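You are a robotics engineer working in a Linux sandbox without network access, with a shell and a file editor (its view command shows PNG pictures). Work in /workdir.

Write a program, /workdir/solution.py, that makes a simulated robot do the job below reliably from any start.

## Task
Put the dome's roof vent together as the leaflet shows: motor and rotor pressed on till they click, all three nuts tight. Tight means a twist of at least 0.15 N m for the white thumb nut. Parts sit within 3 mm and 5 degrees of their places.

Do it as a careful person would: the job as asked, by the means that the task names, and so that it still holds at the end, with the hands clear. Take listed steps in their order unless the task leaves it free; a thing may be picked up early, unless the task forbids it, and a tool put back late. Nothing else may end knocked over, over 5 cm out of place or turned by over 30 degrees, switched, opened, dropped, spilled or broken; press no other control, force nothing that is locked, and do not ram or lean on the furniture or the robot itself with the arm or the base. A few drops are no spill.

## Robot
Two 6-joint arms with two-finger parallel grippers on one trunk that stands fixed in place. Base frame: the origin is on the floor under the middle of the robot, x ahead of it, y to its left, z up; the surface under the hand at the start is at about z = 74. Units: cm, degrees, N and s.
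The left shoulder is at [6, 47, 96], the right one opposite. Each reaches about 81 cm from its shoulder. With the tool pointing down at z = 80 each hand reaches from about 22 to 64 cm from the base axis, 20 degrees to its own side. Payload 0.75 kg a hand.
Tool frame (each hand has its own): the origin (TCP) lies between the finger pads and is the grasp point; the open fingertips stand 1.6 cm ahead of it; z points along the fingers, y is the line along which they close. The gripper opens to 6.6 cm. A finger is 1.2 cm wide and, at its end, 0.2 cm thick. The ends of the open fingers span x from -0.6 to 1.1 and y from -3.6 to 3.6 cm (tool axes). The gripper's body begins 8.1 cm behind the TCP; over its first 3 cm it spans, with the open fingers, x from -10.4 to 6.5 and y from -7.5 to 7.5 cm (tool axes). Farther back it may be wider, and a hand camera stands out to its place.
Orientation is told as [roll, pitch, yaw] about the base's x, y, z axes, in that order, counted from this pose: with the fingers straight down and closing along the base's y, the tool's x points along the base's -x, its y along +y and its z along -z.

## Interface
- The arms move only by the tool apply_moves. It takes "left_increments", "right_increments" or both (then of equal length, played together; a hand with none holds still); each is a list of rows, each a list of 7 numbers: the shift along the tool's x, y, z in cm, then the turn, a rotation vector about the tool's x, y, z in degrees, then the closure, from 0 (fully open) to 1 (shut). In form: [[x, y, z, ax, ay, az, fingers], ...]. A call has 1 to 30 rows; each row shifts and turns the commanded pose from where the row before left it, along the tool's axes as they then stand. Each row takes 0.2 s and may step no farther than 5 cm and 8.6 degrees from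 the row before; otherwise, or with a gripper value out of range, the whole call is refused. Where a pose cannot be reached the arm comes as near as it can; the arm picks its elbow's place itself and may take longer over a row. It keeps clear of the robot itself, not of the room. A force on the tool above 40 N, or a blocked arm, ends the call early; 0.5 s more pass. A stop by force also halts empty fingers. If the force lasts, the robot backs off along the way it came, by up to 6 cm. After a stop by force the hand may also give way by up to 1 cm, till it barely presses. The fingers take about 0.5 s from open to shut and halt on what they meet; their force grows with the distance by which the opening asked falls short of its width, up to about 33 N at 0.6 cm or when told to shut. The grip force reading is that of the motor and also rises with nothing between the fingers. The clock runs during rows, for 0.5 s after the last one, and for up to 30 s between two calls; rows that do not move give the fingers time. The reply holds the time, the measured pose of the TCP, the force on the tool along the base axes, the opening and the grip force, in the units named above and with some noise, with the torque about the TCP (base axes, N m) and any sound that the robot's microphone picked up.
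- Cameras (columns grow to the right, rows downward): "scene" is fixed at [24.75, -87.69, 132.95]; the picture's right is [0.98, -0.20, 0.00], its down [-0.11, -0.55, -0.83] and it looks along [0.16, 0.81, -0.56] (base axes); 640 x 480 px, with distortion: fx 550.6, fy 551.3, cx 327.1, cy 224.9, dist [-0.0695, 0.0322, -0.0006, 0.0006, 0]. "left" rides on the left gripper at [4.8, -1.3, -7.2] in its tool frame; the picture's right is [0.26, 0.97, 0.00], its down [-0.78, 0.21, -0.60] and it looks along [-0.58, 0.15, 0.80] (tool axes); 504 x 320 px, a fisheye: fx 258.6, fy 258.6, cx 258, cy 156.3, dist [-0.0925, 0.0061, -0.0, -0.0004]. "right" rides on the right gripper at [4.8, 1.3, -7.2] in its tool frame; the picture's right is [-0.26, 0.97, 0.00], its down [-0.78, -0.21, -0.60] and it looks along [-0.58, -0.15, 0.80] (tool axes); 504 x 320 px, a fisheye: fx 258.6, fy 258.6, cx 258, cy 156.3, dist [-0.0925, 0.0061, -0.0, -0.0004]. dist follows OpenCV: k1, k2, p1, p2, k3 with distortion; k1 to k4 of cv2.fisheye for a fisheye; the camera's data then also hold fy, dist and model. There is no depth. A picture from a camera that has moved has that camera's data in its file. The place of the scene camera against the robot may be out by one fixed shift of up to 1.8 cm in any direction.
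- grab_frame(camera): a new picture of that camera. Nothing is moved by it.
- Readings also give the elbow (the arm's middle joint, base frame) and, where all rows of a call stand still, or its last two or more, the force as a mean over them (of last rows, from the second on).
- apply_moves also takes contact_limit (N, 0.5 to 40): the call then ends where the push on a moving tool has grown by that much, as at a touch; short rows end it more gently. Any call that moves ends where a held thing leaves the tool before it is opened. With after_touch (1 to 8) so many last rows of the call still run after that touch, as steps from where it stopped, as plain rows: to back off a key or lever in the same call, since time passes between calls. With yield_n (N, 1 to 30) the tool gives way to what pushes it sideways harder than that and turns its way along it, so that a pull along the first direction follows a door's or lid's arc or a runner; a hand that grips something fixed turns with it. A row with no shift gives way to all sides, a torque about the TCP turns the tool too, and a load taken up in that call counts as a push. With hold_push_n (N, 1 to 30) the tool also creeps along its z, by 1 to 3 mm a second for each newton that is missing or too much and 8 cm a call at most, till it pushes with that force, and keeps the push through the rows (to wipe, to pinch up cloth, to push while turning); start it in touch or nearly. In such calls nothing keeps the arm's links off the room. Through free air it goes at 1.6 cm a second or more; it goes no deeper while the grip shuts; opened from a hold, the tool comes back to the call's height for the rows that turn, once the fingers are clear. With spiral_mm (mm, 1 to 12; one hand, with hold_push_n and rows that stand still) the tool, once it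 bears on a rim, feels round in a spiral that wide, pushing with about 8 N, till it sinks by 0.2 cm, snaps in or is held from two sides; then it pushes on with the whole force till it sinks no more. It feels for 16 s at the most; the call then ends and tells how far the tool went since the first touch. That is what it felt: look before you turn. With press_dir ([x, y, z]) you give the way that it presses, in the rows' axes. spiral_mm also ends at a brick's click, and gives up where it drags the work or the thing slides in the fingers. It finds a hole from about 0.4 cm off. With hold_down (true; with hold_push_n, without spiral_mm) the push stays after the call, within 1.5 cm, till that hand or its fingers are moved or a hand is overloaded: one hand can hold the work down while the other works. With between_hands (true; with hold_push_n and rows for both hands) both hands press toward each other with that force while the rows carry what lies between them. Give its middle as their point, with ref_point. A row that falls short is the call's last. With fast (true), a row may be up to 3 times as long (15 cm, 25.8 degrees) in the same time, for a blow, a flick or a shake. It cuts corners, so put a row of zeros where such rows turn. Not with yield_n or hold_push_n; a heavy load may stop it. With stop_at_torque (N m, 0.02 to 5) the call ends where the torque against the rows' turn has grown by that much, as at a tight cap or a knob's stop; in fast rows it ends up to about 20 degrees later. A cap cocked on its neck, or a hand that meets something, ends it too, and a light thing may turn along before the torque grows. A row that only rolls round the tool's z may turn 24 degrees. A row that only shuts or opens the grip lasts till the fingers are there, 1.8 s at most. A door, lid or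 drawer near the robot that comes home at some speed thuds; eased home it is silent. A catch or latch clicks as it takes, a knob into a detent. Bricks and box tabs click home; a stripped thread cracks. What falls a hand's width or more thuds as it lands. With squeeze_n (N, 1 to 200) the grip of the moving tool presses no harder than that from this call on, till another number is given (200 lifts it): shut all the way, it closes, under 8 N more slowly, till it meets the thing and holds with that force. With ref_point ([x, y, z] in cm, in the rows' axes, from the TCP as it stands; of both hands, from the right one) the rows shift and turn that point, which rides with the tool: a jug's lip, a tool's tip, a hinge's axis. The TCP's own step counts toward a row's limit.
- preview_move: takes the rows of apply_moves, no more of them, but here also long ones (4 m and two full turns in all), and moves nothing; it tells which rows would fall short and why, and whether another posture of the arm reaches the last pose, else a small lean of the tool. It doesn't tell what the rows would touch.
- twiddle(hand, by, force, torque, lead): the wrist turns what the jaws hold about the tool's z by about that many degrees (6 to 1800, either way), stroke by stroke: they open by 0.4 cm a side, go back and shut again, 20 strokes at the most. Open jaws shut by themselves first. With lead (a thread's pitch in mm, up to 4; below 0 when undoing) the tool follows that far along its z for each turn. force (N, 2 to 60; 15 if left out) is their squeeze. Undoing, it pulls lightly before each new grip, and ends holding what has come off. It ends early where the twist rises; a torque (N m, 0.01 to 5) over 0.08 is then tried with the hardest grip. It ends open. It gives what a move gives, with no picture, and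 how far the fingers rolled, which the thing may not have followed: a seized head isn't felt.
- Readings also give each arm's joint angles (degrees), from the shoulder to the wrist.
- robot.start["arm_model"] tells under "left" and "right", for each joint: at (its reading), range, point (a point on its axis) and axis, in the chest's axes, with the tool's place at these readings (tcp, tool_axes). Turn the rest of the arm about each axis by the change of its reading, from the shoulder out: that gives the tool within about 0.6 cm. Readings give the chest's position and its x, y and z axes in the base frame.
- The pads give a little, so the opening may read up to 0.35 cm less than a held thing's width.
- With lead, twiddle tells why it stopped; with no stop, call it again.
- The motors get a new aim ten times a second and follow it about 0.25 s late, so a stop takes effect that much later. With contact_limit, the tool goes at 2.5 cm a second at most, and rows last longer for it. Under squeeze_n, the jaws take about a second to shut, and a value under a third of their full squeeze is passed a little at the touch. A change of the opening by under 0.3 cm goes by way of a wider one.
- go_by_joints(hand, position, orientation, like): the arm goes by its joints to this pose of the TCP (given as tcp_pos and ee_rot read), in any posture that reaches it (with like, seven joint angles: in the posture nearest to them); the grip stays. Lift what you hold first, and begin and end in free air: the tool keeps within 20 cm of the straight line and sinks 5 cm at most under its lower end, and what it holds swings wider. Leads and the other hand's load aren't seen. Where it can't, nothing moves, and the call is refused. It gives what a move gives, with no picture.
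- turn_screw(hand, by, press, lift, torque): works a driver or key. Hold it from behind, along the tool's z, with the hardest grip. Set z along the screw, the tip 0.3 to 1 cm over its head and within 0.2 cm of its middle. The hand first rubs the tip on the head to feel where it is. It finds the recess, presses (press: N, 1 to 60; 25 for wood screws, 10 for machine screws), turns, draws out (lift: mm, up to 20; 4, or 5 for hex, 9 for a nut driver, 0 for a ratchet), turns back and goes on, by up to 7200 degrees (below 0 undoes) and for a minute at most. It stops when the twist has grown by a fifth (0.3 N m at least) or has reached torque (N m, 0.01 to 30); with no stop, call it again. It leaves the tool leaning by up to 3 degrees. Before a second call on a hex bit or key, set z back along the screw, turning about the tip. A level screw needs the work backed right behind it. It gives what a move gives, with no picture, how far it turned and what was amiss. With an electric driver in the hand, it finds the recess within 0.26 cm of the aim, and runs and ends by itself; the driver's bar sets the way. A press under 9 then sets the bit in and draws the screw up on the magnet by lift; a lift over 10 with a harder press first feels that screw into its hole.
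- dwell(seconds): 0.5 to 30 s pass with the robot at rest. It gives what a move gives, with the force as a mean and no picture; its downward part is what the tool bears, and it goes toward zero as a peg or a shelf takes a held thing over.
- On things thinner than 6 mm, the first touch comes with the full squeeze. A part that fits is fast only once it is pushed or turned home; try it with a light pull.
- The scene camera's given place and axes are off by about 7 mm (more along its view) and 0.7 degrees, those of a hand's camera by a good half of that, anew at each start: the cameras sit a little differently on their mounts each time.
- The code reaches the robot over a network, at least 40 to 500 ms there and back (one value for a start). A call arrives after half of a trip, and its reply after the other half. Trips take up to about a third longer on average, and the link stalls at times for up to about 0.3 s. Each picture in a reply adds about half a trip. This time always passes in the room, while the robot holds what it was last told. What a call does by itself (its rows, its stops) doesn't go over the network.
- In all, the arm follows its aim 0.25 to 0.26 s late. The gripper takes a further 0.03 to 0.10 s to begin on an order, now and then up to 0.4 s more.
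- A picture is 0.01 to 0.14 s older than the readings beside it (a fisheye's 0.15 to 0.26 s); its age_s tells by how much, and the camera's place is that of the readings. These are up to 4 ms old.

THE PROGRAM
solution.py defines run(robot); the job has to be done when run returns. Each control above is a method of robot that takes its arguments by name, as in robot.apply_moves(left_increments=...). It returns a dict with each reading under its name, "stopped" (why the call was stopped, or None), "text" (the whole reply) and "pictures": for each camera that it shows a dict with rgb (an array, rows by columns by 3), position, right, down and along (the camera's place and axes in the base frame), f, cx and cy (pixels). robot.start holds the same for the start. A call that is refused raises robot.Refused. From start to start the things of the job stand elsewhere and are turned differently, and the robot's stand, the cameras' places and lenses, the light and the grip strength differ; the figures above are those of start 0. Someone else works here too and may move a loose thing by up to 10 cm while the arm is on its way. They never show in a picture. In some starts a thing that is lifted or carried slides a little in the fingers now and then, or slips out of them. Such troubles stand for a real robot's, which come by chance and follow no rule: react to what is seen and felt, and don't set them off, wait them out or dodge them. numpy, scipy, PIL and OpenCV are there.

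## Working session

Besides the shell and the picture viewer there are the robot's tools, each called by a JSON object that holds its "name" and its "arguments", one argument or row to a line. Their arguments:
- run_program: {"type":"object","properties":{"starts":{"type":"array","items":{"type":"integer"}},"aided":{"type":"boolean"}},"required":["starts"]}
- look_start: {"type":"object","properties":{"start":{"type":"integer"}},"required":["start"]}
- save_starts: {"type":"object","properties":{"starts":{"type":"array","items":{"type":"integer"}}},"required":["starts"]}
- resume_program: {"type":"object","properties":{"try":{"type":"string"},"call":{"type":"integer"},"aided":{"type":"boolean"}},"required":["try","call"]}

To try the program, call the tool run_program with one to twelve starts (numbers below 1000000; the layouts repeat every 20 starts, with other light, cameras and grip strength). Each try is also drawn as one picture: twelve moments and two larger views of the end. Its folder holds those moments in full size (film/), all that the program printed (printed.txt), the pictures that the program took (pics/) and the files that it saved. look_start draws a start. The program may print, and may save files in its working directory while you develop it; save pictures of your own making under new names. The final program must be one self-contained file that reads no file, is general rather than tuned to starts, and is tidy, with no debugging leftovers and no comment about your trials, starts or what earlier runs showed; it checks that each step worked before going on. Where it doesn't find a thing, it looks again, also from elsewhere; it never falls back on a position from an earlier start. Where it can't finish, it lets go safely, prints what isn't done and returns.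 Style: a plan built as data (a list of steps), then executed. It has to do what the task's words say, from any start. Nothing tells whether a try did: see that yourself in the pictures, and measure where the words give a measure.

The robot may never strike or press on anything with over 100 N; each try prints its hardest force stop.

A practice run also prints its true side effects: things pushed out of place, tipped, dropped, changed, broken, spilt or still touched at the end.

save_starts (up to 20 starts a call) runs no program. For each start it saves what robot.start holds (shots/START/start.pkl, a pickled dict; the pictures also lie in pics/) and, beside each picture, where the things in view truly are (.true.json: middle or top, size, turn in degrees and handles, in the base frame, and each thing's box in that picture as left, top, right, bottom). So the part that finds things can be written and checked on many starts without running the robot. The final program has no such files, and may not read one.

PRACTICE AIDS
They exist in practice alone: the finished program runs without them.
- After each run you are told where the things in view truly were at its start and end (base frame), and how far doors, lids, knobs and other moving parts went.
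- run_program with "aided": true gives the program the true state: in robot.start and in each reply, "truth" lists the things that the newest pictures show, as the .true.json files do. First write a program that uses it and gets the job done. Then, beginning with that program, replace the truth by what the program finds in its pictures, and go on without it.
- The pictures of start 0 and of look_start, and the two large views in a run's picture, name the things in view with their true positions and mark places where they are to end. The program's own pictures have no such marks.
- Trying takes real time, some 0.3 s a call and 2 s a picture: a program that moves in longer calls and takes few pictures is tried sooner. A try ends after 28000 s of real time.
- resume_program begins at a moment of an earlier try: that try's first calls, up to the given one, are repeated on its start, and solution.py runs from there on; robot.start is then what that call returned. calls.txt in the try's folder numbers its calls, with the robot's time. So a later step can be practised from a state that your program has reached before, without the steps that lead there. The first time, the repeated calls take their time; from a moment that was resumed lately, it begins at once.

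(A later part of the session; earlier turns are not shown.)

```bash
cd /workdir; cat src/e_hand.py
```

```text
# ---------------------------------------------------------------- the hands

FULL_WIDTH = 6.6
FINGER_TIP = 1.6
FROM_TIPS = pose([-0.37, 0, -FINGER_TIP])  # the tool as seen from the middle of the fingertips
WRIST_LENGTH = 20.0
ARM_REACH = 58.0
STIFFNESS = 15.0  # N for each cm by which the tool is told to go below what it rests on
USUAL_LAG = np.array([[-0.2, -1.7, -0.45, -0.3, -0.35, -0.3], [0.2, 0.2, 0.55, 0.3, 0.3, 0.3]])
FINGER_HULLS = [  # x, distance outward from the pad, z
    [(-0.12, 0, 1.6), (0.86, 0, 1.6), (0.86, 0.22, 1.6), (-1.3, 0.32, -1.7), (1.51, 0.32, -1.7), (1.51, 1.65, -1.7)],
    [(-1.3, 0.32, -1.7), (1.51, 0.32, -1.7), (1.51, 1.65, -1.7), (-2.3, 0.6, -4.4), (2.05, 0.6, -4.4), (2.05, 2.8, -4.4)],
    [(-2.3, 0.6, -4.4), (2.5, 0.65, -4.4), (2.52, 2.8, -4.25), (3.0, 0.7, -5.3), (3.0, 2.9, -5.3),
     (-2.9, 0.6, -7.0), (2.0, 0.6, -7.5), (2.0, 4.0, -7.0), (-2.9, 4.0, -7.0)],
]
GRIPPER_BODY = [(x, y, -8.1) for x in (-10.4, -6, 6.5) for y in (-2.5, 2.5)] + [(x, y, -8.1) for x in (-3, 3) for y in (-7.5, 7.5)]


class Trouble(Exception):
    """Something did not go as it should have."""


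def fingers_shape(width):
    shape = Shape()
    for side in (1, -1):
        back_root, back_tip, tip_back, tip_front, front_tip, front_root = (
            (x, side * (width / 2 + y), z) for x, y, z in (
                (-2.2, 0.57, -4.17), (-0.18, 0.012, 1.43), (0.1, 0, FINGER_TIP), (0.7, 0, FINGER_TIP),
                (0.89, 0.29, 1.43), (1.505, 1.64, -1.67)))
        shape.line(back_root, back_tip, side, 16).line(tip_back, tip_front, side, 6).line(front_tip, front_root, side, 16)
    return shape


def finger_hulls(width):
    """The corners, in the tool's frame, of the convex pieces of both fingers."""
    return [(np.array(hull) + [0, width / 2, 0]) * [1, side, 1] for hull in FINGER_HULLS for side in (1, -1)]


class Arm:
    """The kinematics of one arm."""

    def __init__(self, model, chest):
        self.live = [index for index, (low, high) in enumerate(model["range"]) if high > low]
        self.rest = np.array(model["at"])[self.live]
        self.points = apply(chest, np.array(model["point"])[self.live])
        self.axes = unit(np.array(model["axis"])[self.live] @ chest[:3, :3].T)
        self.home = chest @ pose(model["tcp"], Rotation.from_matrix(np.array(model["tool_axes"]).T).as_matrix())
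        self.shoulder = self.points[1]

    def forward(self, joints):
        """The tool's pose and its change per degree of each joint."""
        frame, axes, points = np.eye(4), [], []
        rotations = Rotation.from_rotvec(self.axes * np.radians(joints - self.rest)[:, None]).as_matrix()
        for axis, point, rotation in zip(self.axes, self.points, rotations):
            axes.append(frame[:3, :3] @ axis)
            points.append(apply(frame, point))
            frame = frame @ pose(point - rotation @ point, rotation)
        frame = frame @ self.home
        return frame, np.hstack([np.radians(np.cross(axes, frame[:3, 3] - np.array(points))), axes]).T

    def solve(self, target, joints):
        for _ in range(60):
            frame, jacobian = self.forward(joints)
            step = np.linalg.solve(jacobian.T @ jacobian + 1e-5 * np.eye(6), jacobian.T @ gap(target, frame))
            joints = joints + step * min(1, 10 / max(np.abs(step).max(), 1e-9))
            if np.abs(step).max() < 1e-3:
                break
        return joints


class Hand:
    """One arm with its gripper and camera.

    Its joints truly stand at their readings plus `bias`, and friction leaves each behind its
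    command by `lag[0]` when it turns one way and by `lag[1]` the other way. Both are learnt on the go.
    `load` is the part in its fingers and `grasp` the pose of that part in the tool's frame;
    `caught` tells that the load is held by something else as well, and `adrift` that the commanded
    pose is known only roughly, as it is after a stop. `pair` lists both hands.
    """

    def __init__(self, robot, side, pair):
        start = robot.start
        self.robot, self.side, self.pair = robot, side, pair
        pair.append(self)
        self.arm = Arm(start["arm_model"][side], pose(start["chest position"], np.array(start["chest axes"]).T))
        self.bias, self.bias_spread = np.zeros(6), np.diag([0.5, 1.0, 1.0, 2.0, 2.0, 0.5]) ** 2
        self.lag, self.adrift = USUAL_LAG, False
        self.load, self.grasp, self.caught, self.clicks = None, np.eye(4), False, 0
        self.read(start)
        self.command = self.arm.forward(self.joints)[0]
        self.opening = self.width
        picture = Picture(start["pictures"][side])
        self.mount = self.given_mount = inverse(self.command) @ picture.camera
        self.calibrated = self.calibrate(picture)

    def read(self, reply):
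        """Notes the readings of a reply."""
        axes = Rotation.from_euler("xyz", reply[self.side + "_ee_rot"], degrees=True).as_matrix() @ FINGERS_DOWN
        self.angles = list(reply[self.side + "_joint angles"])
        self.joints = self.arm.solve(pose(reply[self.side + "_tcp_pos"], axes), np.array(self.angles)[self.arm.live])
        self.width = reply[self.side + "_width"]
        self.force = np.array(reply[self.side + "_ft_force"])
        self.twist = -float(np.array(reply[self.side + "_torque"]) @ axes[:, 2])

    @property
    def tool(self):
        return self.arm.forward(self.joints + self.bias)[0]

    def facing(self, place):
        """The direction in which the arm points when it reaches for a place."""
        return bearing(place[:3, 3] - self.arm.shoulder)

    def overreach(self, tool):
        """By how much a pose, or one a little above it, lies beyond the arm's easy reach."""
        wrist = apply(tool, [0, 0, -WRIST_LENGTH]) - self.arm.shoulder
        return max(norm(wrist) - ARM_REACH, norm(wrist + 6 * UP) - ARM_REACH, 16 - norm(wrist))

    def reaches(self, tool):
        return self.overreach(tool) < 0

    def bulk(self, width):
        """Points, in the tool's frame, that bound the gripper and its load from below."""
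        points = [GRIPPER_BODY, *finger_hulls(width)]
        if self.load:
            points.append(apply(self.grasp, [self.load.radius * heading(angle) for angle in range(0, 360, 20)]))
        return np.concatenate(points)

    # seeing

    def look(self):
        """A new picture from the hand's camera, with the fingers masked."""
        picture = Picture(self.call("grab_frame", camera=self.side)["pictures"][self.side])
        self.joints = self.arm.solve(picture.camera @ inverse(self.given_mount), self.joints)
        if not self.calibrated and not self.load:
            self.calibrated = self.calibrate(picture)
        picture.camera = self.tool @ self.mount
        self.mask_fingers(picture)
        return picture

    def mask_fingers(self, picture):
        mask = np.zeros_like(picture.usable)
        for corners in finger_hulls(self.width):
            points = corners + np.linspace(0, 1, 5)[:, None, None, None] * (corners[:, None] - corners)
            pixels = picture.project(apply(inverse(self.mount), points.reshape(-1, 3)))
            cv2.fillConvexPoly(mask, cv2.convexHull(np.round(pixels).astype(np.int32)), 1)
        picture.usable[cv2.dilate(mask, np.ones((7, 7), np.uint8)) > 0] = 0

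    def calibrate(self, picture):
        """Finds how the camera sits on its mount from the outlines of the empty fingers."""
        sight = Sight(picture, fingers_shape(self.width), self.mount)
        starts = [sweep(sight, pose(depth * self.mount[:3, 2]), 24) for depth in np.arange(-1.2, 1.3, 0.3)]
        fits = [Fit([sight], start, [0.4, 0.4, 0.4, 0.3, 0.3, 0.3], expected=np.eye(4))
                for _, start in sorted(starts, key=lambda found: -found[0])[:3]]
        best = max(fits, key=lambda fit: fit.score)
        if best.score > 0.75:
            self.mount = inverse(best.place) @ self.mount
        return best.score > 0.75

    def level(self, place):
        """Corrects the bias so that a thing seen at place stands flat on the table; gives its new pose."""
        tool, jacobian = self.arm.forward(self.joints + self.bias)
        jacobian[:3] += np.radians(np.cross(jacobian[3:].T, place[:3, 3] - tool[:3, 3])).T
        miss = np.append(TABLE - place[2, 3], gap(upright(place), place)[3:5])
        slopes, spread = jacobian[2:5], self.bias_spread + np.diag([0, 0.1, 0.15, 0.4, 0.4, 0]) ** 2
        gain = spread @ slopes.T @ np.linalg.inv(slopes @ spread @ slopes.T + np.diag([0.1, 0.3, 0.3]) ** 2)
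        self.bias, self.bias_spread = self.bias + gain @ miss, spread - gain @ slopes @ spread
        return self.tool @ inverse(tool) @ place

    # moving

    def call(self, control, **arguments):
        """Runs one of the robot's controls and notes what it read and heard; a stop relaxes both arms."""
        reply = getattr(self.robot, control)(**arguments)
        heard = str(reply.get("heard"))
        self.clicks += ("snap" in heard or "click" in heard) - ("pop" in heard)
        for hand in self.pair:
            if hand.side + "_tcp_pos" in reply:
                hand.read(reply)
            if reply.get("stopped"):
                hand.command, hand.adrift = hand.arm.forward(hand.joints)[0], True
        return reply

    def anchor(self):
        """Gives the arm its commanded pose outright, so that this is known exactly again."""
        position = self.command[:3, 3].tolist()
        orientation = Rotation.from_matrix(self.command[:3, :3] @ FINGERS_DOWN).as_euler("xyz", degrees=True).tolist()
        with suppress(self.robot.Refused):
            reply = self.call("go_by_joints", hand=self.side, position=position, orientation=orientation, like=self.angles)
            self.adrift = bool(reply["stopped"])

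    def play(self, steps, **options):
        """Plays steps of the tool as rows; gives the reason if they were cut short."""
        closure = float(np.clip(1 - self.opening / FULL_WIDTH, 0, 1))
        rows = [np.round([*step[:3, 3], *turn_of(step), closure], 5).tolist() for step in steps]
        for first in range(0, len(rows), 30):
            try:
                reply = self.call("apply_moves", **{self.side + "_increments": rows[first:first + 30]}, **options)
            except self.robot.Refused as refusal:
                reply = {"stopped": str(refusal)}
            reason = reply["stopped"] or next((key for key in reply if "out of reach" in key), None)
            if reason:
                self.command, self.adrift = self.arm.forward(self.joints)[0], True
                return reason
        return None

    def send(self, commands, **options):
        """Takes the commanded pose through a list of poses."""
        steps = [inverse(before) @ after for before, after in zip([self.command] + commands, commands)]
        self.command = commands[-1]
        reason = self.play(steps, **options)
        if self.load and (self.width < 0.4 * self.load.width or "left the tool" in str(reason)):
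            lost, self.load = self.load, None
            raise Trouble(f"the {lost.name} left the fingers")
        if "left the tool" in str(reason):
            self.send(between(self.command, commands[0], 4.8, 8.4) + commands[1:])
        elif reason:
            raise Trouble(f"the {self.side} hand was stopped ({reason})")

    def follow(self, path, free=True):
        """Takes the joints along a path, commanding each ahead of its friction."""
        commands = [self.command]
        for before, after in zip([self.joints] + path, path):
            forward = np.clip((after - before) * len(path) / 0.1 + 0.5, 0, 1)
            command = self.arm.forward(after + self.lag[0] + forward * (self.lag[1] - self.lag[0]))[0]
            commands += between(commands[-1], command, 4.8, 8.4)
        self.send(commands[1:])
        if free and self.force[2] > 22:
            raise Trouble(f"the {self.side} hand came down on something")
        if free:
            short = np.clip(path[-1] - self.joints, -1, 1)
            learnt = self.lag + short * (0.1 + 0.2 * np.array([1 - forward, forward]))
            self.lag = np.sort(np.clip(learnt, USUAL_LAG - 1.5, USUAL_LAG + 1.5), 0)

    def move(self, *targets, step=3.5, free=True):
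        """Goes in straight lines through the targets, at step cm a row."""
        frames, path = [self.tool], [self.joints]
        for target in targets:
            frames += between(frames[-1], target, step, 7.5)
        for frame in frames[1:]:
            path.append(self.arm.solve(frame, path[-1] + self.bias) - self.bias)
        self.follow(path[1:], free)

    def miss(self, target):
        """How far the tool is from a pose, as the shift and turn of its load."""
        point = pose(self.grasp[:3, 3] if self.load else FINGER_TIP * UP)
        return gap(target @ point, self.tool @ point)

    def trim(self, target, rise=0.0, free=True):
        """Takes up a small sideways miss with the wrist, which sticks less, while the arm only rises or sinks."""
        joints = self.arm.solve(shifted(self.tool, rise * UP), self.joints + self.bias)
        weights = np.array([1, 1, 0.1])
        slopes, miss = self.arm.forward(joints)[1][[0, 1, 5], 3:] * weights[:, None], self.miss(target)[[0, 1, 5]] * weights
        wrist = np.append(np.zeros(3), np.linalg.solve(slopes.T @ slopes + 0.002 * np.eye(3), 0.9 * slopes.T @ miss))
        self.follow(list(np.linspace(self.joints, joints - self.bias, int(abs(rise) / 0.2) + 2)[1:] + wrist), free)

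    def settle(self, target, within, height=0.15):
        """Goes to a pose, and again until the readings agree with it."""
        for _ in range(6):
            miss = self.miss(target)
            if abs(miss[2]) > height or norm(miss[:2]) > max(0.3, within) or norm(miss[3:]) > 1.2:
                self.move(target, step=1.5)
            elif norm(miss[:2]) > within:
                self.trim(target)
            else:
                return

    def bear(self, force):
        """Pushes down with about this force."""
        self.move(shifted(self.tool, -force / STIFFNESS * UP), step=0.25, free=False)

    def roll(self, angle, rate=23.5, **options):
        """Rolls the tool about the axis of its load, or its own; tells whether it got all the way."""
        pivot = np.append(self.grasp[:2, 3], 0) if self.load else np.zeros(3)
        count = int(abs(angle) / min(rate, max(13 / max(norm(pivot), 0.1), 8.4))) + 1
        self.command = self.command @ pose(pivot, turn([0, 0, angle])) @ pose(-pivot)
        return not self.play([pose(rotation=turn([0, 0, angle / count]))] * count, ref_point=pivot.tolist(), **options)

    def grip(self, width):
        """Opens or shuts the fingers to a width."""
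        self.opening, self.load, self.caught = width, None, False
        self.send([self.command])
```

```bash
cd /workdir; sed -n 305,386p src/f_job.py; cat src/a_geometry.py src/b_picture.py
```

```text
    def see_vent(self, picture, *hiding, pivot=np.zeros(3)):
        """Measures the vent in a picture of the right camera; hiding gives parts, with their poses, that cover some of it."""
        sight = Sight(picture, self.vent, covers=[(part.cover, place) for part, place in hiding])
        fit = self.fit_vent(sight, [1, 1, 0.5, 1, 1, 4], 24, pivot)
        if fit.score < (0.62 if self.topped else 0.42):
            raise Trouble("the housing was not seen where it had stood")
        self.site = self.right.level(fit.place)
        picture.camera = self.right.tool @ self.right.mount

    def gauge(self):
        """Looks at the held part and the vent together; gives the part's pose in the vent's frame."""
        hand = self.right
        picture = hand.look()
        held = self.check_load(hand, picture)
        if hand.load is HOOD:
            sits = self.side_view(inverse(self.site) @ held)
            if sits is None:
                raise Trouble("the hood and the housing were not both seen from the side")
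            self.site = held @ inverse(sits)
        else:
            self.see_vent(picture, (hand.load, held))
        return inverse(self.site) @ hand.tool @ hand.grasp

    def stand_by(self):
        """Brings the left camera to where it sees under the hood, which hides the studs from the right one."""
        hand, yaw = self.left, self.left.facing(self.site)
        beside = (pose(self.site[:3, 3] + 10 * UP - back * heading(yaw - 10), hand_axes(yaw - 15, 25)) for back in range(15, 40))
        target = next(filter(hand.reaches, beside))
        if apart(hand.tool, target) > 3:
            hand.opening, self.site_from_left = FULL_WIDTH, upright(self.site)
            self.travel(hand, target)

    def side_view(self, guess):
        """The hood's pose in the vent's frame as the left camera sees it."""
        picture, spread, reaches = self.left.look(), [1.5, 1.5, 1.5, 3, 3, 6], (10, 7, 5, 3, 2, 2)
        hood = track(Sight(picture, HOOD.shape), self.site_from_left @ guess, spread, 40, reaches, 24)
        below = Sight(picture, WITH_SCREEN, covers=[(HOOD.shape, hood.place)])
        vent = best(track(below, start, spread, 24, tries=4) for start in (self.site_from_left, hood.place @ inverse(guess)))
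        if hood.score < HOOD.least or vent.score < 0.5:
            return None
        self.site_from_left = self.left.level(vent.place)
        return inverse(vent.place) @ hood.place

    def over(self, spot, z, yaw):
        """The right tool's pose that has its load at height z over a spot of the vent, the hand turned to about yaw."""
        hand = self.right
        tool = self.holding_at(hand, apply(self.site, spot + z * UP), yaw)
        if hand.load is HOOD:
            thirds = round(bearing((inverse(self.site) @ tool @ hand.grasp)[:3, 0]) / 120)
            return self.site @ pose(z * UP, turn([0, 0, 120 * thirds])) @ inverse(hand.grasp)
        if hand.load is NUT:
            return pose(apply(self.site, spot + z * UP), hand_axes(yaw)) @ pose(-hand.grasp[:3, 3])
        return tool

    def insert(self, spot, yaw, depth):
        """Lowers the held part till it is in by depth; where it lands on an edge, lifts it and aims anew."""
        hand, part = self.right, self.right.load
        self.gauge()
        hand.settle(self.over(spot, part.entry + 1.2, yaw), 0.2, 0.3)
        for attempt in range(8):
            aim = spot + 0.05 * np.sqrt(max(attempt - 1, 0)) * heading(137 * attempt)
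            for within in (0.1, 0.1, 0.14):
                miss = self.gauge()[:3, 3] - aim - (part.entry + 0.4) * UP
                if norm(miss[:2]) < within and abs(miss[2]) < 0.25:
                    break
                hand.settle(self.over(aim, part.entry + 0.4, yaw), 0.07)
            target = self.over(aim, part.entry - depth - 0.25, yaw)
            hand.trim(target, hand.miss(target)[2], free=False)
            sits = self.gauge()
            if sits[2, 3] < part.entry - 0.5 * depth and norm(sits[:2, 3] - spot[:2]) < 0.25:
                hand.caught = True
                return
            hand.move(self.over(spot, part.entry + 1.0, yaw), step=1)
        raise Trouble(f"the {part.name} did not go in")

    def between_studs(self):
        """The right hand's yaw at which its fingers open between the studs."""
        facing = self.right.facing(self.site)
        return facing + wrap(bearing(self.site[:3, 0]) + 30 - facing, 120)

    def sits(self, part):
from contextlib import suppress
from dataclasses import dataclass, replace

import cv2
import numpy as np
from scipy.spatial.transform import Rotation

UP = np.array([0.0, 0.0, 1.0])
FINGERS_DOWN = np.diag([-1.0, 1.0, -1.0])


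# ---------------------------------------------------------------- geometry

def turn(vector):
    """Rotation matrix of a rotation vector in degrees."""
    return Rotation.from_rotvec(np.radians(np.asarray(vector, float))).as_matrix()


def turn_of(matrix):
    """Rotation vector, in degrees, of a rotation matrix."""
    return Rotation.from_matrix(matrix[:3, :3]).as_rotvec(degrees=True)


def pose(position=(0, 0, 0), rotation=None):
    result = np.eye(4)
    result[:3, 3] = position
    if rotation is not None:
        result[:3, :3] = rotation
    return result


def inverse(frame):
    return pose(-frame[:3, :3].T @ frame[:3, 3], frame[:3, :3].T)


def apply(frame, points):
    return np.asarray(points, float) @ frame[:3, :3].T + frame[:3, 3]


def norm(vectors):
    return np.linalg.norm(vectors, axis=-1)


def unit(vectors):
    return vectors / np.maximum(norm(vectors), 1e-9)[..., None]


def wrap(angle, period=360.0):
    return (angle + period / 2) % period - period / 2


def bearing(vector):
    return float(np.degrees(np.arctan2(vector[1], vector[0])))


def heading(angle):
    return np.array([np.cos(np.radians(angle)), np.sin(np.radians(angle)), 0.0])


def swing(source, target):
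    """The shortest rotation that takes one unit vector to another."""
    axis = np.cross(source, target)
    return turn(unit(axis) * np.degrees(np.arctan2(norm(axis), source @ target)))


def lean_of(frame):
    """Angle between a frame's z axis and the z axis it is given in."""
    return float(np.degrees(np.arccos(np.clip(frame[2, 2], -1, 1))))


def apart(frame, other):
    """Distance between two frames as seen from above."""
    return float(norm(frame[:2, 3] - other[:2, 3]))


def gap(target, frame):
    """Shift (cm) and turn (degrees) from a frame to a target, along the base's axes."""
    return np.concatenate([target[:3, 3] - frame[:3, 3], turn_of(target[:3, :3] @ frame[:3, :3].T)])


def shifted(frame, shift, spin=(0, 0, 0)):
    """The frame moved along, and turned about, the base's axes."""
    return pose(frame[:3, 3] + shift, turn(spin) @ frame[:3, :3])


def between(frame, target, step, angle):
    """Poses on the straight way to a target, at most step cm and angle degrees apart."""
    way = gap(target, frame)
    count = int(max(norm(way[:3]) / step, norm(way[3:]) / angle)) + 1
    return [shifted(frame, *np.split(way * index / count, 2)) for index in range(1, count + 1)]


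def upright(frame):
    """The frame turned by the least angle that makes its z axis point up."""
    return pose(frame[:3, 3], swing(frame[:3, 2], UP) @ frame[:3, :3])


def hand_axes(yaw, tilt=0.0):
    """Tool axes with the fingers down, raised by tilt towards the direction yaw."""
    return turn([0, 0, yaw]) @ turn([0, -tilt, 0]) @ FINGERS_DOWN


# ---------------------------------------------------------------- pictures

class Picture:
    """One picture with its lens, its camera's pose and a mask of usable pixels."""

    def __init__(self, data):
        self.rgb = np.asarray(data["rgb"]).astype(np.float32)
        self.smooth, self.blurred = (cv2.GaussianBlur(self.rgb, (0, 0), width) for width in (0.6, 1.2))
        self.focal = np.array([data["f"], data.get("fy", data["f"])], float)
        self.middle = np.array([data["cx"], data["cy"]], float)
        self.dist = np.array(data.get("dist", np.zeros(5)), float)
        self.fisheye = data.get("model") == "fisheye"
        axes = np.column_stack([data["right"], data["down"], data["along"]])
        self.camera = pose(data["position"], Rotation.from_matrix(axes).as_matrix())
        rows, columns = np.indices(self.rgb.shape[:2])
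        self.usable = np.ones(rows.shape, np.uint8)
        if self.fisheye:
            self.usable[np.hypot(columns - self.middle[0], rows - self.middle[1]) > 0.985 * self.focal[0]] = 0

    def project(self, points):
        """Pixels of points given in the camera's frame."""
        flat, depth, k = points[..., :2], points[..., 2], self.dist
        if self.fisheye:
            radius = np.maximum(norm(flat), 1e-9)
            angle = np.minimum(np.arctan2(radius, depth), 1.6)
            a2 = angle ** 2
            bent = flat * (angle * (1 + a2 * (k[0] + a2 * (k[1] + a2 * (k[2] + a2 * k[3])))) / radius)[..., None]
        else:
            flat = flat / np.maximum(depth, 1e-3)[..., None]
            x, y = flat[..., 0], flat[..., 1]
            r2 = x * x + y * y
            gain = 1 + r2 * (k[0] + r2 * (k[1] + r2 * k[4]))
            bent = np.stack([x * gain + 2 * k[2] * x * y + k[3] * (r2 + 2 * x * x),
                             y * gain + 2 * k[3] * x * y + k[2] * (r2 + 2 * y * y)], -1)
        return bent * self.focal + self.middle

    def ray(self, pixel):
        """Unit vector, in the camera's frame, through a pixel."""
        matrix = np.array([[self.focal[0], 0, self.middle[0]], [0, self.focal[1], self.middle[1]], [0, 0, 1]])
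        undistort = cv2.fisheye.undistortPoints if self.fisheye else cv2.undistortPoints
        flat = undistort(np.array(pixel, float).reshape(1, 1, 2), matrix, self.dist)
        return unit(np.append(flat.ravel(), 1.0))

    def shows(self, pixels):
        return sample(self.usable, pixels, cv2.INTER_NEAREST, cv2.BORDER_CONSTANT) > 0


def sample(image, pixels, mode=cv2.INTER_LINEAR, border=cv2.BORDER_REPLICATE):
    """Values of an image at an array of pixels."""
    flat = pixels.reshape(-1, 2).astype(np.float32)
    padded = np.zeros((len(flat) // 1024 + 1, 1024, 2), np.float32)
    padded.reshape(-1, 2)[:len(flat)] = flat
    values = cv2.remap(image, padded, None, mode, borderMode=border)
    return values.reshape((-1,) + image.shape[2:])[:len(flat)].reshape(pixels.shape[:-1] + image.shape[2:])
```

```bash
cd /workdir; cat src/c_fit.py; cat dev/spy.py dev/drop.py dev/opt.py dev/v.py dev/dims.py | head -330
```

```text
# ---------------------------------------------------------------- outlines and their fit to pictures

class Shape:
    """The edges of a part made of upright round pieces, and the solids that hide them.

    An edge's shade is +1 where it is lighter on its left (inside, for a ring), -1 where
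    it is darker there and 0 where that depends on the light.
    """

    def __init__(self):
        self.edges, self.solids = [], []

    def ring(self, radius, z, shade=0, side=0, at=(0, 0), count=48, name=""):
        """A level circle; side +1 keeps the half that faces the camera, -1 the other."""
        angles = (np.arange(count) + 0.5) * 2 * np.pi / count
        outward = np.column_stack([np.cos(angles), np.sin(angles), np.zeros(count)])
        points = outward * radius + [at[0], at[1], z]
        tangents = np.cross(UP, outward)

        def trace(eye):
            facing = np.sum(outward * (eye - points), 1)
            return points, tangents, facing * side >= 0
        self.edges.append((trace, shade, name))
        return self

    def wall(self, radius, low, high, shade=0, at=(0, 0), count=5, name=""):
        """The two upright borders of a cylinder."""
        heights = np.tile(np.linspace(low, high, count), 2)
        hands = np.repeat([1.0, -1.0], count)

        def trace(eye):
            towards = eye[:2] - at[:2]
            angles = np.arctan2(towards[1], towards[0]) + hands * np.arccos(radius / max(norm(towards), radius))
            points = np.column_stack([at[0] + radius * np.cos(angles), at[1] + radius * np.sin(angles), heights])
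            return points, hands[:, None] * UP, np.full(2 * count, norm(towards) > radius + 0.15 * (eye[2] - high))
        self.edges.append((trace, shade, name))
        return self

    def line(self, start, end, shade=0, count=5, name=""):
        start, end = np.array(start, float), np.array(end, float)
        points = start + ((np.arange(count) + 0.5) / count)[:, None] * (end - start)
        tangents = np.tile(unit(end - start), (count, 1))
        self.edges.append((lambda eye: (points, tangents, np.ones(count, bool)), shade, name))
        return self

    def solid(self, inner, outer, low, high, at=(0, 0)):
        self.solids.append((np.array(at[:2], float), inner, outer, low, high))
        return self

    def carrying(self, other, at):
        """A new shape: this one with another standing at a point of it."""
        def placed(trace):
            def moved(eye):
                points, tangents, shown = trace(eye - at)
                return points + at, tangents, shown
            return moved
        both = Shape()
        both.edges = self.edges + [(placed(trace), shade, name) for trace, shade, name in other.edges]
        both.solids = self.solids + [(middle + at[:2], inner, outer, low + at[2], high + at[2])
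                                     for middle, inner, outer, low, high in other.solids]
        return both

    def hides(self, points, eye, margin=-0.04):
        """Which points lie behind the solids, these grown by margin."""
        hidden = np.zeros(len(points), bool)
        way = eye - points
        rise = np.where(np.abs(way[:, 2]) < 1e-6, 1e-6, way[:, 2])
        for at, inner, outer, low, high in self.solids:
            ends = np.sort([(low - margin - points[:, 2]) / rise, (high + margin - points[:, 2]) / rise], 0).clip(0, 1)
            offset = points[:, :2] - at
            closest = (-np.sum(offset * way[:, :2], 1) / np.maximum(np.sum(way[:, :2] ** 2, 1), 1e-9)).clip(*ends)
            least, first, last = (norm(offset + way[:, :2] * part[:, None]) for part in (closest, *ends))
            hidden |= (ends[1] > ends[0]) & (least < outer + margin) & (np.maximum(first, last) > inner - margin)
        return hidden

    def outline(self, eye):
        """Points, tangents, shades, names and visibility of the edges as seen from eye."""
        traces = [trace(eye) for trace, _, _ in self.edges]
        points, tangents, shown = (np.concatenate(column) for column in zip(*traces))
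        sizes = [len(trace[0]) for trace in traces]
        shades = np.repeat([edge[1] for edge in self.edges], sizes)
        names = np.repeat([edge[2] for edge in self.edges], sizes)
        return points, tangents, shades, names, shown & ~self.hides(points, eye)


class Sight:
    """A shape in one picture; poses are given in a frame in which the camera stands at `camera`."""

    def __init__(self, picture, shape, camera=None, covers=()):
        self.picture, self.shape, self.covers = picture, shape, covers
        self.camera = picture.camera if camera is None else camera

    def trace(self, place):
        """The visible edge points of the shape standing at place."""
        to_camera = inverse(self.camera) @ place
        eye = inverse(to_camera)[:3, 3]
        points, tangents, shades, names, shown = self.shape.outline(eye)
        for shape, other in self.covers:
            across = inverse(other) @ place
            shown &= ~shape.hides(apply(across, points), apply(across, eye), 0.12)
        pixels = self.picture.project(apply(to_camera, points))
        along = unit(self.picture.project(apply(to_camera, points + 0.01 * tangents)) - pixels)
        keep = np.flatnonzero(shown & self.picture.shows(pixels))
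        left = np.column_stack([along[:, 1], -along[:, 0]])
        return Trace(to_camera, keep, points[keep], pixels[keep], left[keep], shades[keep], names[keep])

    def match(self, trace, reach):
        """For each traced point, the offset in pixels of the likeliest edge within reach, and its weight."""
        steps = np.arange(-reach - 1, reach + 1.01, 0.5)
        spots = trace.pixels[:, None] + steps[:, None] * trace.left[:, None]
        along = trace.left[:, None, ::-1] * [1, -1]
        values = sum(sample(self.picture.smooth, spots + shift * along) for shift in (-1.0, 0.0, 1.0)) / 3
        slope = values[:, 2:] - values[:, :-2]
        size = edge_size(slope, trace.shades[:, None]) * self.picture.shows(spots[:, 1:-1])
        before, here, after = size[:, :-2], size[:, 1:-1], size[:, 2:]
        contrast = here / (values[:, 2:-2].mean(2) + 25) * ((here >= before) & (here > after))
        best = np.argmax(np.sqrt(contrast) * np.exp(-0.5 * (steps[2:-2] / (0.7 * reach)) ** 2), 1)
        rows = np.arange(len(best))
        a, b, c = before[rows, best], here[rows, best], after[rows, best]
        offsets = steps[2:-2][best] + np.clip(0.25 * (c - a) / np.maximum(2 * b - a - c, 1e-6), -0.25, 0.25)
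        return offsets, np.clip((contrast[rows, best] - 0.015) / 0.06, 0, 1)


class Trace:
    def __init__(self, to_camera, index, points, pixels, left, shades, names):
        self.to_camera, self.index, self.points, self.pixels = to_camera, index, points, pixels
        self.left, self.shades, self.names = left, shades, names


def edge_size(slope, shades):
    """Size of a colour slope, or zero where it runs against the expected shade."""
    return np.sqrt(np.mean(slope ** 2, -1)) * (slope.mean(-1) * shades >= 0)


class Fit:
    """The pose at which shapes' edges lie on those of their pictures.

    spread holds the pose's likely error around `expected` (cm along and degrees about its own
    axes). score is the share of the visible edge points that were found.
    """

    def __init__(self, sights, start, spread, reaches=(6, 4, 3, 2, 2), expected=None):
        self.place = start
        expected = start if expected is None else expected
        stiffness = 1 / np.asarray(spread, float) ** 2
        for reach in reaches:
            slopes, offsets, weights, _ = self.measure(sights, reach)
            drift = inverse(expected) @ self.place
            drift = np.concatenate([drift[:3, 3], turn_of(drift)])
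            step = np.zeros(6)
            for width in np.array([0.8, 0.5, 0.35, 0.3]) * reach:
                trust = weights / (1 + ((offsets - slopes @ step) / width) ** 2) ** 2
                normal = slopes.T @ (slopes * trust[:, None]) + np.diag(stiffness)
                step = np.linalg.solve(normal, slopes.T @ (trust * offsets) - stiffness * drift)
            self.place = self.place @ pose(step[:3], turn(step[3:]))
        _, offsets, weights, self.names = self.measure(sights, 3)
        self.found = np.minimum(2 * weights, 1) * np.exp(-0.5 * (offsets / 0.9) ** 2)
        self.count = len(offsets)
        self.score = float(self.found.sum() / max(self.count, 15))
        self.error = np.sqrt(np.diag(np.linalg.inv(normal)))

    def measure(self, sights, reach):
        columns = []
        for sight in sights:
            trace = sight.trace(self.place)
            moves = [np.broadcast_to(axis, trace.points.shape) for axis in np.eye(3)]
            moves += [np.radians(np.cross(axis, trace.points)) for axis in np.eye(3)]
            moved = sight.picture.project(apply(trace.to_camera, trace.points + 0.01 * np.array(moves)))
            slopes = np.sum((moved - trace.pixels) * trace.left, 2).T / 0.01
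            columns.append((slopes, *sight.match(trace, reach), trace.names))
        return [np.concatenate(column) for column in zip(*columns)]

    def share(self, name):
        """Share of the visible points of the named edges that were found."""
        chosen = self.names == name
        return float(self.found[chosen].sum() / max(chosen.sum(), 3))


def sweep(sight, place, reach):
    """Slides the outline over the picture by up to reach pixels; gives the best score and pose."""
    trace = sight.trace(place)
    if len(trace.points) < 8:
        return 0.0, place
    thin = slice(None, None, len(trace.points) // 160 + 1)
    steps = np.arange(-reach, reach + 0.1, 2.0)
    shifts = np.stack(np.meshgrid(steps, steps), -1).reshape(-1, 2)
    spots = trace.pixels[thin] + shifts[:, None]
    ahead, behind = (sample(sight.picture.blurred, spots + way * trace.left[thin]) for way in (1.5, -1.5))
    contrast = edge_size(ahead - behind, trace.shades[thin]) / ((ahead + behind).mean(2) / 2 + 25)
    shown = sight.picture.shows(spots)
    scores = np.sum(np.minimum(contrast / 0.2, 1) * shown, 1) / np.maximum(shown.sum(1), 0.8 * shown.shape[1])
    best = np.argmax(scores)
    middle = trace.pixels.mean(0)
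    slide = swing(sight.picture.ray(middle), sight.picture.ray(middle + shifts[best]))
    centre = apply(trace.to_camera, trace.points.mean(0))
    return float(scores[best]), pose(sight.camera[:3, :3] @ (slide @ centre - centre)) @ place




import pickle, sys, time, traceback, os
np.set_printoptions(precision=2, suppress=True, linewidth=250)
LOG = []; ABORT = True; SPY = [None]; MAXTROUBLE = 99
def desc(T): return 'None' if T is None else '%s y%.1f t%s' % (T[:3, 3], bearing(T[:3, 0]), np.degrees(T[:2, 2]).round(1))
class Spy:
    def __init__(self, robot):
        self._r = robot; self.Refused = robot.Refused; self.start = dict(robot.start); self.n = 0
        self.truth = robot.start.get('truth'); self.t = 0
        self.f = open('moves.txt', 'w'); SPY[0] = self
    def __getattr__(self, name):
        if name.startswith('__'): raise AttributeError(name)
        def call(**k):
            r = getattr(self._r, name)(**k); self.n += 1
            self.truth = r.get('truth', self.truth); self.t = r.get('t', self.t)
            if name != 'grab_frame' and 't' in r:
                s = 'left' if 'left_increments' in k or k.get('hand') == 'left' else 'right'
                extra = {a: b for a, b in r.items() if not a.startswith(('left_', 'right_', 'chest', 'stopped in', 'stops so far', 'left joints', 'right joints')) and a not in ('t', 'text', 'pictures', 'truth') and b is not None}
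                st = [f.name for f in traceback.extract_stack() if f.name not in ('call', 'play', 'send', 'follow', 'wrapper')][-3:]
                print(self.n, r['t'], '/'.join(st), s[0], *['%s=%s' % (a[-4:], len(b) if 'incr' in a else np.round(b, 2)) for a, b in k.items() if name != 'go_by_joints' and not isinstance(b, str)], r[s + '_tcp_pos'], r[s + '_ee_rot'], 'F', r[s + '_ft_force'], 'T', r[s + '_torque'], 'w', r[s + '_width'], r[s + '_gripper_force'], extra or '', file=self.f, flush=True)
                if extra: print('   !', self.n, r['t'], name, extra)
                if ABORT and any(w in str(extra) for w in ('other arm', 'leant', 'blocked')): raise RuntimeError('abort')
            elif r.get('heard'): print('   !', self.n, name, r['heard'])
            return r
        return call
    def true(self, word):
        return [t for t in self.truth or [] if word in t['name']]
    def tell(self, *words):
        return ' | '.join('%s %s y%g t%g' % (t['name'].split()[-1], t['centre'], t['yaw'], t['tilt']) for w in words for t in self.true(w))
_look = Hand.look
def look(self):
    p = _look(self)
    LOG.append(dict(n=self.robot.n, side=self.side, rgb=p.rgb.astype(np.uint8), camera=p.camera.copy(), mount=self.mount.copy(), width=self.width, truth=self.robot.truth,
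                    load=self.load and self.load.name, grasp=self.grasp.copy(), site=JOB[0].site, site_left=JOB[0].site_from_left, wanted=[w.name for w in JOB[0].wanted], turned=dict(JOB[0].turned),
                    lens=(p.focal, p.middle, p.dist), where=[f.name for f in traceback.extract_stack() if f.name != 'wrapper'][-7:-1]))
    return p
Hand.look = look
JOB = [None]
_track = track
def track(sight, guess, *a, **k):
    f = _track(sight, guess, *a, **k); SC.append('%.2f/%d' % (f.score, f.count)); return f
_recognise = recognise
def recognise(*a, **k):
    f = _recognise(*a, **k)
    if f.score > .5: SC.append('r%.2f' % f.score)
    return f
SC = []
def short(x):
    if isinstance(x, Part): return x.name
    if isinstance(x, Hand): return x.side
    if isinstance(x, np.ndarray): return desc(x) if x.shape == (4, 4) else str(x)
    if isinstance(x, (list, tuple)): return '[' + ', '.join(map(short, x)) + ']'
    if isinstance(x, float): return '%.2f' % x
    return str(x) if isinstance(x, (int, str, bool, np.bool_)) else ''
def watch(name, before=False):
    fn = getattr(Job, name, None)
    if not fn: return
    def wrapper(self, *a, **k):
        spy = SPY[0]
        if before: print('>', spy.n, spy.t, name, *map(short, a)); return fn(self, *a, **k)
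        SC.clear(); r = 'RAISED'
        try:
            r = fn(self, *a, **k); return r
        finally:
            R = self.right; w = R.load.name if R.load else next((x.name for x in a if isinstance(x, Part)), 'nut')
            tr = ' | '.join('%s y%g t%g' % (t['centre'], t['yaw'], t['tilt']) for t in spy.true(w) + spy.true('housing') if 'nut' not in t['name'] or min(norm(t['centre'][:2] - h.tool[:2, 3]) for h in (R, self.left)) < 4)
            print('  ', spy.n, name, short(r), ' '.join(SC) if name != 'notice' else ' '.join('%s%s' % (k.name[0], p[:2, 3].round(1)) for k, p in self.loose), 'G %s %s' % (R.grasp[:3, 3], np.degrees(R.grasp[:2, 2]).round(1)) if R.load else '', 'TRUE ' + tr if tr and name != 'notice' else '', 'b%s' % R.bias[1:5].round(1) if name == 'overlook' else 'L%.0f R%.0f z%.2f tw%.2f %.0f' % (self.left.force[2], R.force[2], R.tool[2, 3] - TABLE - NUT.seat - FINGER_TIP, R.twist, self.turned[a[0]]) if name in ('stroke', 'wring') else '')
    setattr(Job, name, wrapper)
for _n in ('gauge', 'overlook', 'notice', 'sits', 'stroke', 'take', 'see_nut', 'wring'): watch(_n)
for _n in ('take', 'put_down', 'insert', 'press_home', 'hold_down', 'recover', 'stand_by', 'let_go', 'set_upright', 'place_vent'): watch(_n, True)
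PARTS = {p.name: p for p in (HOUSING, MOTOR, ROTOR, SCREEN, HOOD, NUT)}
SHAPES = [HOUSING.shape, WITH_MOTOR, WITH_ROTOR, WITH_SCREEN, WITH_HOOD]
class Pk(pickle.Pickler):
    def persistent_id(self, o):
        if isinstance(o, Part): return o.name
        if isinstance(o, Shape): return SHAPES.index(o) if o in SHAPES else 4
class Upk(pickle.Unpickler):
    def persistent_load(self, i): return PARTS[i] if isinstance(i, str) else SHAPES[i]
def checkpoint(job, tag):
    d = {k: v for k, v in job.__dict__.items() if k not in ('left', 'right')}
    for h in (job.left, job.right): d[h.side] = {k: v for k, v in h.__dict__.items() if k not in ('robot', 'arm', 'pair')}
    d['n'] = SPY[0].n; d['model'] = SPY[0].start['arm_model']
    with open('ck%s.pkl' % tag, 'wb') as f: Pk(f).dump(d)
    print('CHECK', tag, SPY[0].n, 't', SPY[0].t, 'real %.0f' % (time.time() - T0), 'lag', job.right.lag.ravel().round(1))
RESUME = None; T0 = time.time(); LAST = 99
_init = Job.__init__
def init(self, robot):
    _init(self, robot); JOB[0] = self
    print([(h.calibrated, h.mount[:3, 3]) for h in (self.right, self.left)])
    if RESUME:
        d = Upk(open('/workdir/runs/%s/ck%d.pkl' % RESUME, 'rb')).load()
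        for h in (self.left, self.right): h.__dict__.update(d.pop(h.side))
        robot.n = d.pop('n') + 3; d.pop('model'); self.__dict__.update(d)
        for k in self.tight: self.vent = self.vent.carrying(NUT.shape, STUDS[k] + NUT.seat * UP)
Job.__init__ = init
_carry = carry_out
def carry_out(job, name, *a):
    i = [s[0] for s in PLAN].index(name)
    if RESUME and i < RESUME[1] or i > LAST: return True
    checkpoint(job, i); print('==', name)
    return _carry(job, name, *a)
def spied(main):
    def run(robot):
        spy = Spy(robot)
        if RESUME:
            spy.start = dict(robot.dwell(seconds=0.5))
            spy.start['arm_model'] = Upk(open('/workdir/runs/%s/ck%d.pkl' % RESUME, 'rb')).load()['model']
            spy.start['pictures'] = {c: robot.grab_frame(camera=c)['pictures'][c] for c in ('left', 'right')}
        out = sys.stdout; sys.stdout = open('out.txt', 'w', buffering=1)
        try:
            main(spy)
        except Exception:
            traceback.print_exc(file=sys.stdout)
        finally:
            sys.stdout = out
            for r in LOG: r['png'] = cv2.imencode('.png', r.pop('rgb'))[1]
            pickle.dump(LOG, open('log.pkl', 'wb'))
            print(''.join([l[:130].rstrip() + "\n" for l in open('out.txt') if l[0].isalpha() and not l.startswith(('CHECK', 'Traceback'))][-2:]), 'real %.0f cpu %.0f' % (time.time() - T0, time.process_time()))
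    return run
run = spied(run)

DROPS = {'motor': 1, 'rotor': 1, 'screen': 1, 'hood': 1, 'nut': 3}; SEED = 0; LATE = 0.3
_play = Hand.play; RNG = [None]
def play(self, steps, **options):
    spy = SPY[0]
    if RNG[0] is None:
        key = int(abs(spy._r.start['left_tcp_pos'][0] * 100)); RNG[0] = np.random.default_rng(key + SEED)
        if callable(DROPS): globals()['DROPS'] = DROPS(RNG[0])
    st = [f.name for f in traceback.extract_stack()]
    if self.load and DROPS.get(self.load.name) and 'travel' in st and 'put_down' not in st and len(steps) > 5:
        DROPS[self.load.name] -= 1
        k = int(RNG[0].uniform(LATE, 1) * len(steps)) - 1
        rows = [np.round([*s[:3, 3], *turn_of(s), 1.0 if i < k else max(1 - (self.width + 1.2) / FULL_WIDTH, 0)], 5).tolist() for i, s in enumerate(steps[:k + 2])]
        self.call('apply_moves', **{self.side + '_increments': rows})
        spy.dwell(seconds=1.5); spy.grab_frame(camera='scene')
        print('DROP', self.load.name, spy.n, '%d/%d' % (k, len(steps)), ' | '.join('%s t%g' % (t['centre'], t['tilt']) for t in spy.true(self.load.name)))
        self.command, self.adrift = self.arm.forward(self.joints)[0], True
        return 'the held thing left the tool'
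    return _play(self, steps, **options)
Hand.play = play
ATTEMPTS = 9
DROPS = lambda rng: {['motor', 'rotor', 'screen', 'hood', 'nut', 'nut'][rng.integers(6)]: 7}
_seek = Job.seek; _sits = Job.sits
def extra_views(self):
    self.make_room_for(self.right); self.right.opening = FULL_WIDTH
    for aside, back, up in ((0, 6, 12), (60, 6, 12), (-60, 6, 12), (0, 14, 12)):
        yaw = self.right.facing(self.site)
        self.travel(self.right, pose(self.site[:3, 3] + up * UP - back * heading(yaw + aside), hand_axes(yaw + aside))); self.right.look()
    raise RuntimeError('end')
def seek(self, part):
    try: return _seek(self, part)
    except Trouble: extra_views(self)
Job.seek = seek
LAST = 5
from dims import *
PARTS = {p.name: p for p in (HOUSING, MOTOR, ROTOR, SCREEN, HOOD, NUT)}
def built(r):
    w=r['wanted']
    return WITH_HOOD if 'hood' not in w else WITH_SCREEN if 'screen' not in w else WITH_ROTOR if 'rotor' not in w else WITH_MOTOR if 'motor' not in w else HOUSING.shape
def at(L,n): return [r for r in L if r['n']>=n][0]
def tr(r,w): return [t for t in r['truth'] if w in t['name']]
if __name__=='__main__':
    ims=[]
    for a in sys.argv[1].split(','):
        if ':' in a: run,a=a.split(':');L=log(run)
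        r=at(L,int(a));P=pic(r);cov=[];im=None
        if r['load'] and r['side']=='right':
            p=PARTS[r['load']];cov=[(p.shape,P.tool@r['grasp'])];im=draw(Sight(P,p.shape),P.tool@r['grasp'],2,gamma=.75)
        S=Sight(P,built(r),covers=cov);f=track(S,r['site'] if r['side']=='right' or r['site_left'] is None else r['site_left'],[1,1,.5,1,1,3],24)
        im=draw(S,f.place,2,img=im,gamma=.75);cv2.putText(im,'%d %.2f'%(r['n'],f.score),(4,20),0,.6,(0,255,255));ims.append(im)
    mont(ims,'/workdir/pics/b.png',2,float(sys.argv[2]) if len(sys.argv)>2 else .9)
from common import *
def draw(sight,place,s=3,box=None,img=None,gamma=1):
    im=cv2.resize((255*(sight.picture.rgb[:,:,::-1]/255)**gamma).astype(np.uint8),None,fx=s,fy=s,interpolation=cv2.INTER_CUBIC) if img is None else img
    tr=sight.trace(place);o,w=sight.match(tr,3)
    for p,oo,ww in zip(tr.pixels,o,w):
        cv2.circle(im,tuple(np.round(((p+.5)*s-.5)*16).astype(int)),16,(0,255,0) if abs(oo)<1 and ww>.2 else (0,0,255),-1,cv2.LINE_AA,4)
    if box and len(tr.pixels):
        c=((tr.pixels.min(0)+tr.pixels.max(0))/2*s);im=cv2.getRectSubPix(im,(int(box[0]*s),int(box[1]*s)),tuple(np.round(c)+.5))
    return im
def bundle(make,d,free,pics,places,spread,iters=(4,3,2,2,2,2),covers=None,sig=0.3,exp=None):
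    """dims + poses"""
    d0=dict(d);exp=exp or list(places)
    for reach in iters:
        n=len(free);N=np.eye(n)/sig**2;b=-np.array([d[k]-d0[k] for k in free])/sig**2;keep=[]
        shapes=[make({**d,k:d[k]+.01}) for k in free];sh=make(d);sc=[]
        for i,P in enumerate(pics):
            S=Sight(P,sh,covers=covers[i] if covers else ())
            f=Fit([S],places[i],spread,(reach,),expected=exp[i]);places[i]=f.place;sc.append(f.score)
            J,o,w,_=f.measure([S],reach);tr=S.trace(f.place);eye=inverse(tr.to_camera)[:3,3]
            D=np.array([np.sum((P.project(apply(tr.to_camera,s2.outline(eye)[0][tr.index]))-tr.pixels)*tr.left,1)/.01 for s2 in shapes]).T
            w=w/(1+(o/(.5*reach))**2)**2
            A=J.T@(J*w[:,None])+np.diag(1/np.array(spread,float)**2);B=J.T@(D*w[:,None])
            dr=inverse(exp[i])@f.place;dr=np.r_[dr[:3,3],turn_of(dr)]
            N+=D.T@(D*w[:,None])-B.T@np.linalg.solve(A,B);b+=D.T@(w*o)-B.T@np.linalg.solve(A,J.T@(w*o)-dr/np.array(spread,float)**2)
        x=np.linalg.solve(N,b)
        for k,v in zip(free,x): d[k]+=v
    print({k:(round(float(d[k]),3),round(float(e),3)) for k,e in zip(free,np.sqrt(np.diag(np.linalg.inv(N))))},np.round(sc,2))
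    return d
def darkmask(P):
    m=(cv2.GaussianBlur(P.rgb.max(2),(0,0),1.5)<48).astype(np.uint8)
    n,l=cv2.connectedComponents(m);m=np.isin(l,[k for k in np.unique(l[-1]) if k])
    P.usable[cv2.dilate(m.astype(np.uint8),np.ones((9,9)))>0]=0
    return P

_st=pickle.load(open('/workdir/shots/0/start.pkl','rb'))
class _R: start=_st
_H={s:Hand(_R,s,[]) for s in ('left','right')}
def pic(r,mask=True):
    d=dict(_st['pictures'][r['side']]);d['rgb']=r['rgb'];P=Picture(d);P.camera=r['camera'].copy()
    if 'lens' in r: P.focal,P.middle,P.dist=r['lens']
    h=_H[r['side']];h.mount=r['mount'];h.width=r['width']
    if mask: h.mask_fingers(P)
    P.log=r;P.tool=r['camera']@inverse(r['mount']);return P
def log(run):
    L=pickle.load(open(sorted(glob.glob('/workdir/runs/%s*'%run))[0]+'/log.pkl','rb'))
    for r in L:
        if 'png' in r: r['rgb']=cv2.imdecode(r.pop('png'),1)
    return L
def tpose(t):
    w=t['name'].split()[-1]
    return pose([*t['centre'][:2],(t['foot_top_z'][0]+t['foot_top_z'][1]-t['size'][2])/2 if t['foot_top_z'][0]>74.01 else 74],turn([0,0,t['yaw']+(144 if w=='rotor' else 90)]))
def desc(T): return '%s %s' % (T[:3, 3], turn_of(T))
def pset(k):
    L=pickle.load(open('/tmp/set_%s.pkl'%k,'rb'))
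    for r in L: r['rgb']=cv2.imdecode(r.pop('png'),1)
    return L
HANDS=_H
```

```bash
cd /workdir; cat dev/c.sh; for s in 146 149; do echo == $s; grep -a -n -A22 DROP runs/041_start$s*/out.txt | cut -c1-230 | head -48; done
```

```text
#!/bin/bash
# c.sh run from to [width] [exclude]
sed -n "/$2/,/$3/p" /workdir/runs/$1/out.txt | grep -Ev "${5:-notice|^CHECK|let_go}" | sed -E 's/( r?[0-9]\.[0-9]{2}(\/[0-9]+)?){14,}/ MANY/; s/, / /g; s/  */ /g; s/\[ /[/g; s/ lag .*//; s/; the commanded.*//' | cut -c1-${4:-170}
== 146
24:DROP rotor 60 6/15 [38.4, -26.9, 75.0] t0
25-press the rotor onto the shaft till it clicks: the rotor left the fingers
26-> 60 93.3 recover
27-> 60 93.3 let_go right 5
28-   66 overlook True 0.80/383  TRUE [47.8, -13.4, 77.8] y-91 t0 b[-0.1  0.1  0.4  0.4]
29-   68 sits  0.80/265  TRUE [38.4, -26.9, 75.0] y-86 t0 | [47.8, -13.4, 77.8] y-91 t0 
30-   70 notice  h[49.6  7.1] s[ 52.7 -33.3] r[ 38.2 -26.3] n[ 28.3 -15.9] n[30.4  1.8] n[34.3  9.6]   
31-> 70 109.5 take right rotor [ 38.18 -26.32  74.21] y-10.6 t[ 0. -0.]
32-   82 take True r0.87 r0.87 0.86/108 0.80/96 0.88/79 G [0.47 0.   2.69] [0.2 0.1] TRUE [38.4, -26.9, 75.1] y-86 t0 | [47.8, -13.4, 77.8] y-91 t0 
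33:DROP rotor 85 7/11 [34.3, -27.4, 75.0] t180
34-press the rotor onto the shaft till it clicks: the rotor left the fingers
35-> 85 133.3 recover
36-   88 overlook True 0.78/357  TRUE [47.8, -13.4, 77.8] y-91 t0 b[-0.1  0.1  0.3  0.4]
37-   90 sits  0.83/281  TRUE [34.3, -27.4, 75.0] y-86 t180 | [47.8, -13.4, 77.8] y-91 t0 
38-   92 notice  h[49.6  7.1] s[ 52.7 -33.2] r[ 34.4 -27.1] n[ 28.3 -15.8] n[30.5  1.8] n[34.4  9.6]   
39-> 92 144.2 take right rotor [ 34.36 -27.11  74.68] y-10.7 t[-0.  0.]
40-   101 take RAISED r0.70 r0.69 r0.69 0.66/110 0.61/98  TRUE [34.3, -27.4, 75.0] y-86 t180 | [47.8, -13.4, 77.8] y-91 t0 
41-press the rotor onto the shaft till it clicks: the fingers did not close on the rotor
42-> 101 159.1 recover
43-> 101 159.1 let_go right 5
44-   106 overlook True 0.77/396  TRUE [47.8, -13.4, 77.8] y-91 t0 b[-0.1  0.1  0.4  0.4]
45-   108 sits  0.83/284  TRUE [34.3, -27.4, 75.0] y-86 t180 | [47.8, -13.4, 77.8] y-91 t0 
46-   110 notice  h[49.6  7.1] s[ 52.6 -33.3] r[ 34.3 -27.1] n[30.5  1.9] n[34.3  9.7] n[ 28.3 -15.8]   
47-> 110 173.3 take right rotor [ 34.34 -27.12  74.66] y-10.8 t[ 0. -0.]
48-   118 take RAISED r0.68 r0.68 r0.68 0.64/107 0.61/98  TRUE [34.3, -27.4, 75.0] y-86 t180 | [47.8, -13.4, 77.8] y-91 t0 
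49-press the rotor onto the shaft till it clicks: the fingers did not close on the rotor
50-> 118 186.8 recover
51-> 118 186.8 let_go right 5
52-   123 overlook True 0.80/396  TRUE [47.8, -13.4, 77.8] y-91 t0 b[-0.1  0.1  0.4  0.3]
53-   125 sits  0.82/282  TRUE [34.3, -27.4, 75.0] y-86 t180 | [47.8, -13.4, 77.8] y-91 t0 
54-   127 notice  h[49.6  7.1] s[ 52.7 -33.3] r[ 34.4 -27.1] n[ 28.3 -15.8] n[30.5  1.9] n[34.3  9.6]   
55-> 127 200.9 take right rotor [ 34.37 -27.13  74.66] y-10.7 t[-0. -0.]
== 149
```

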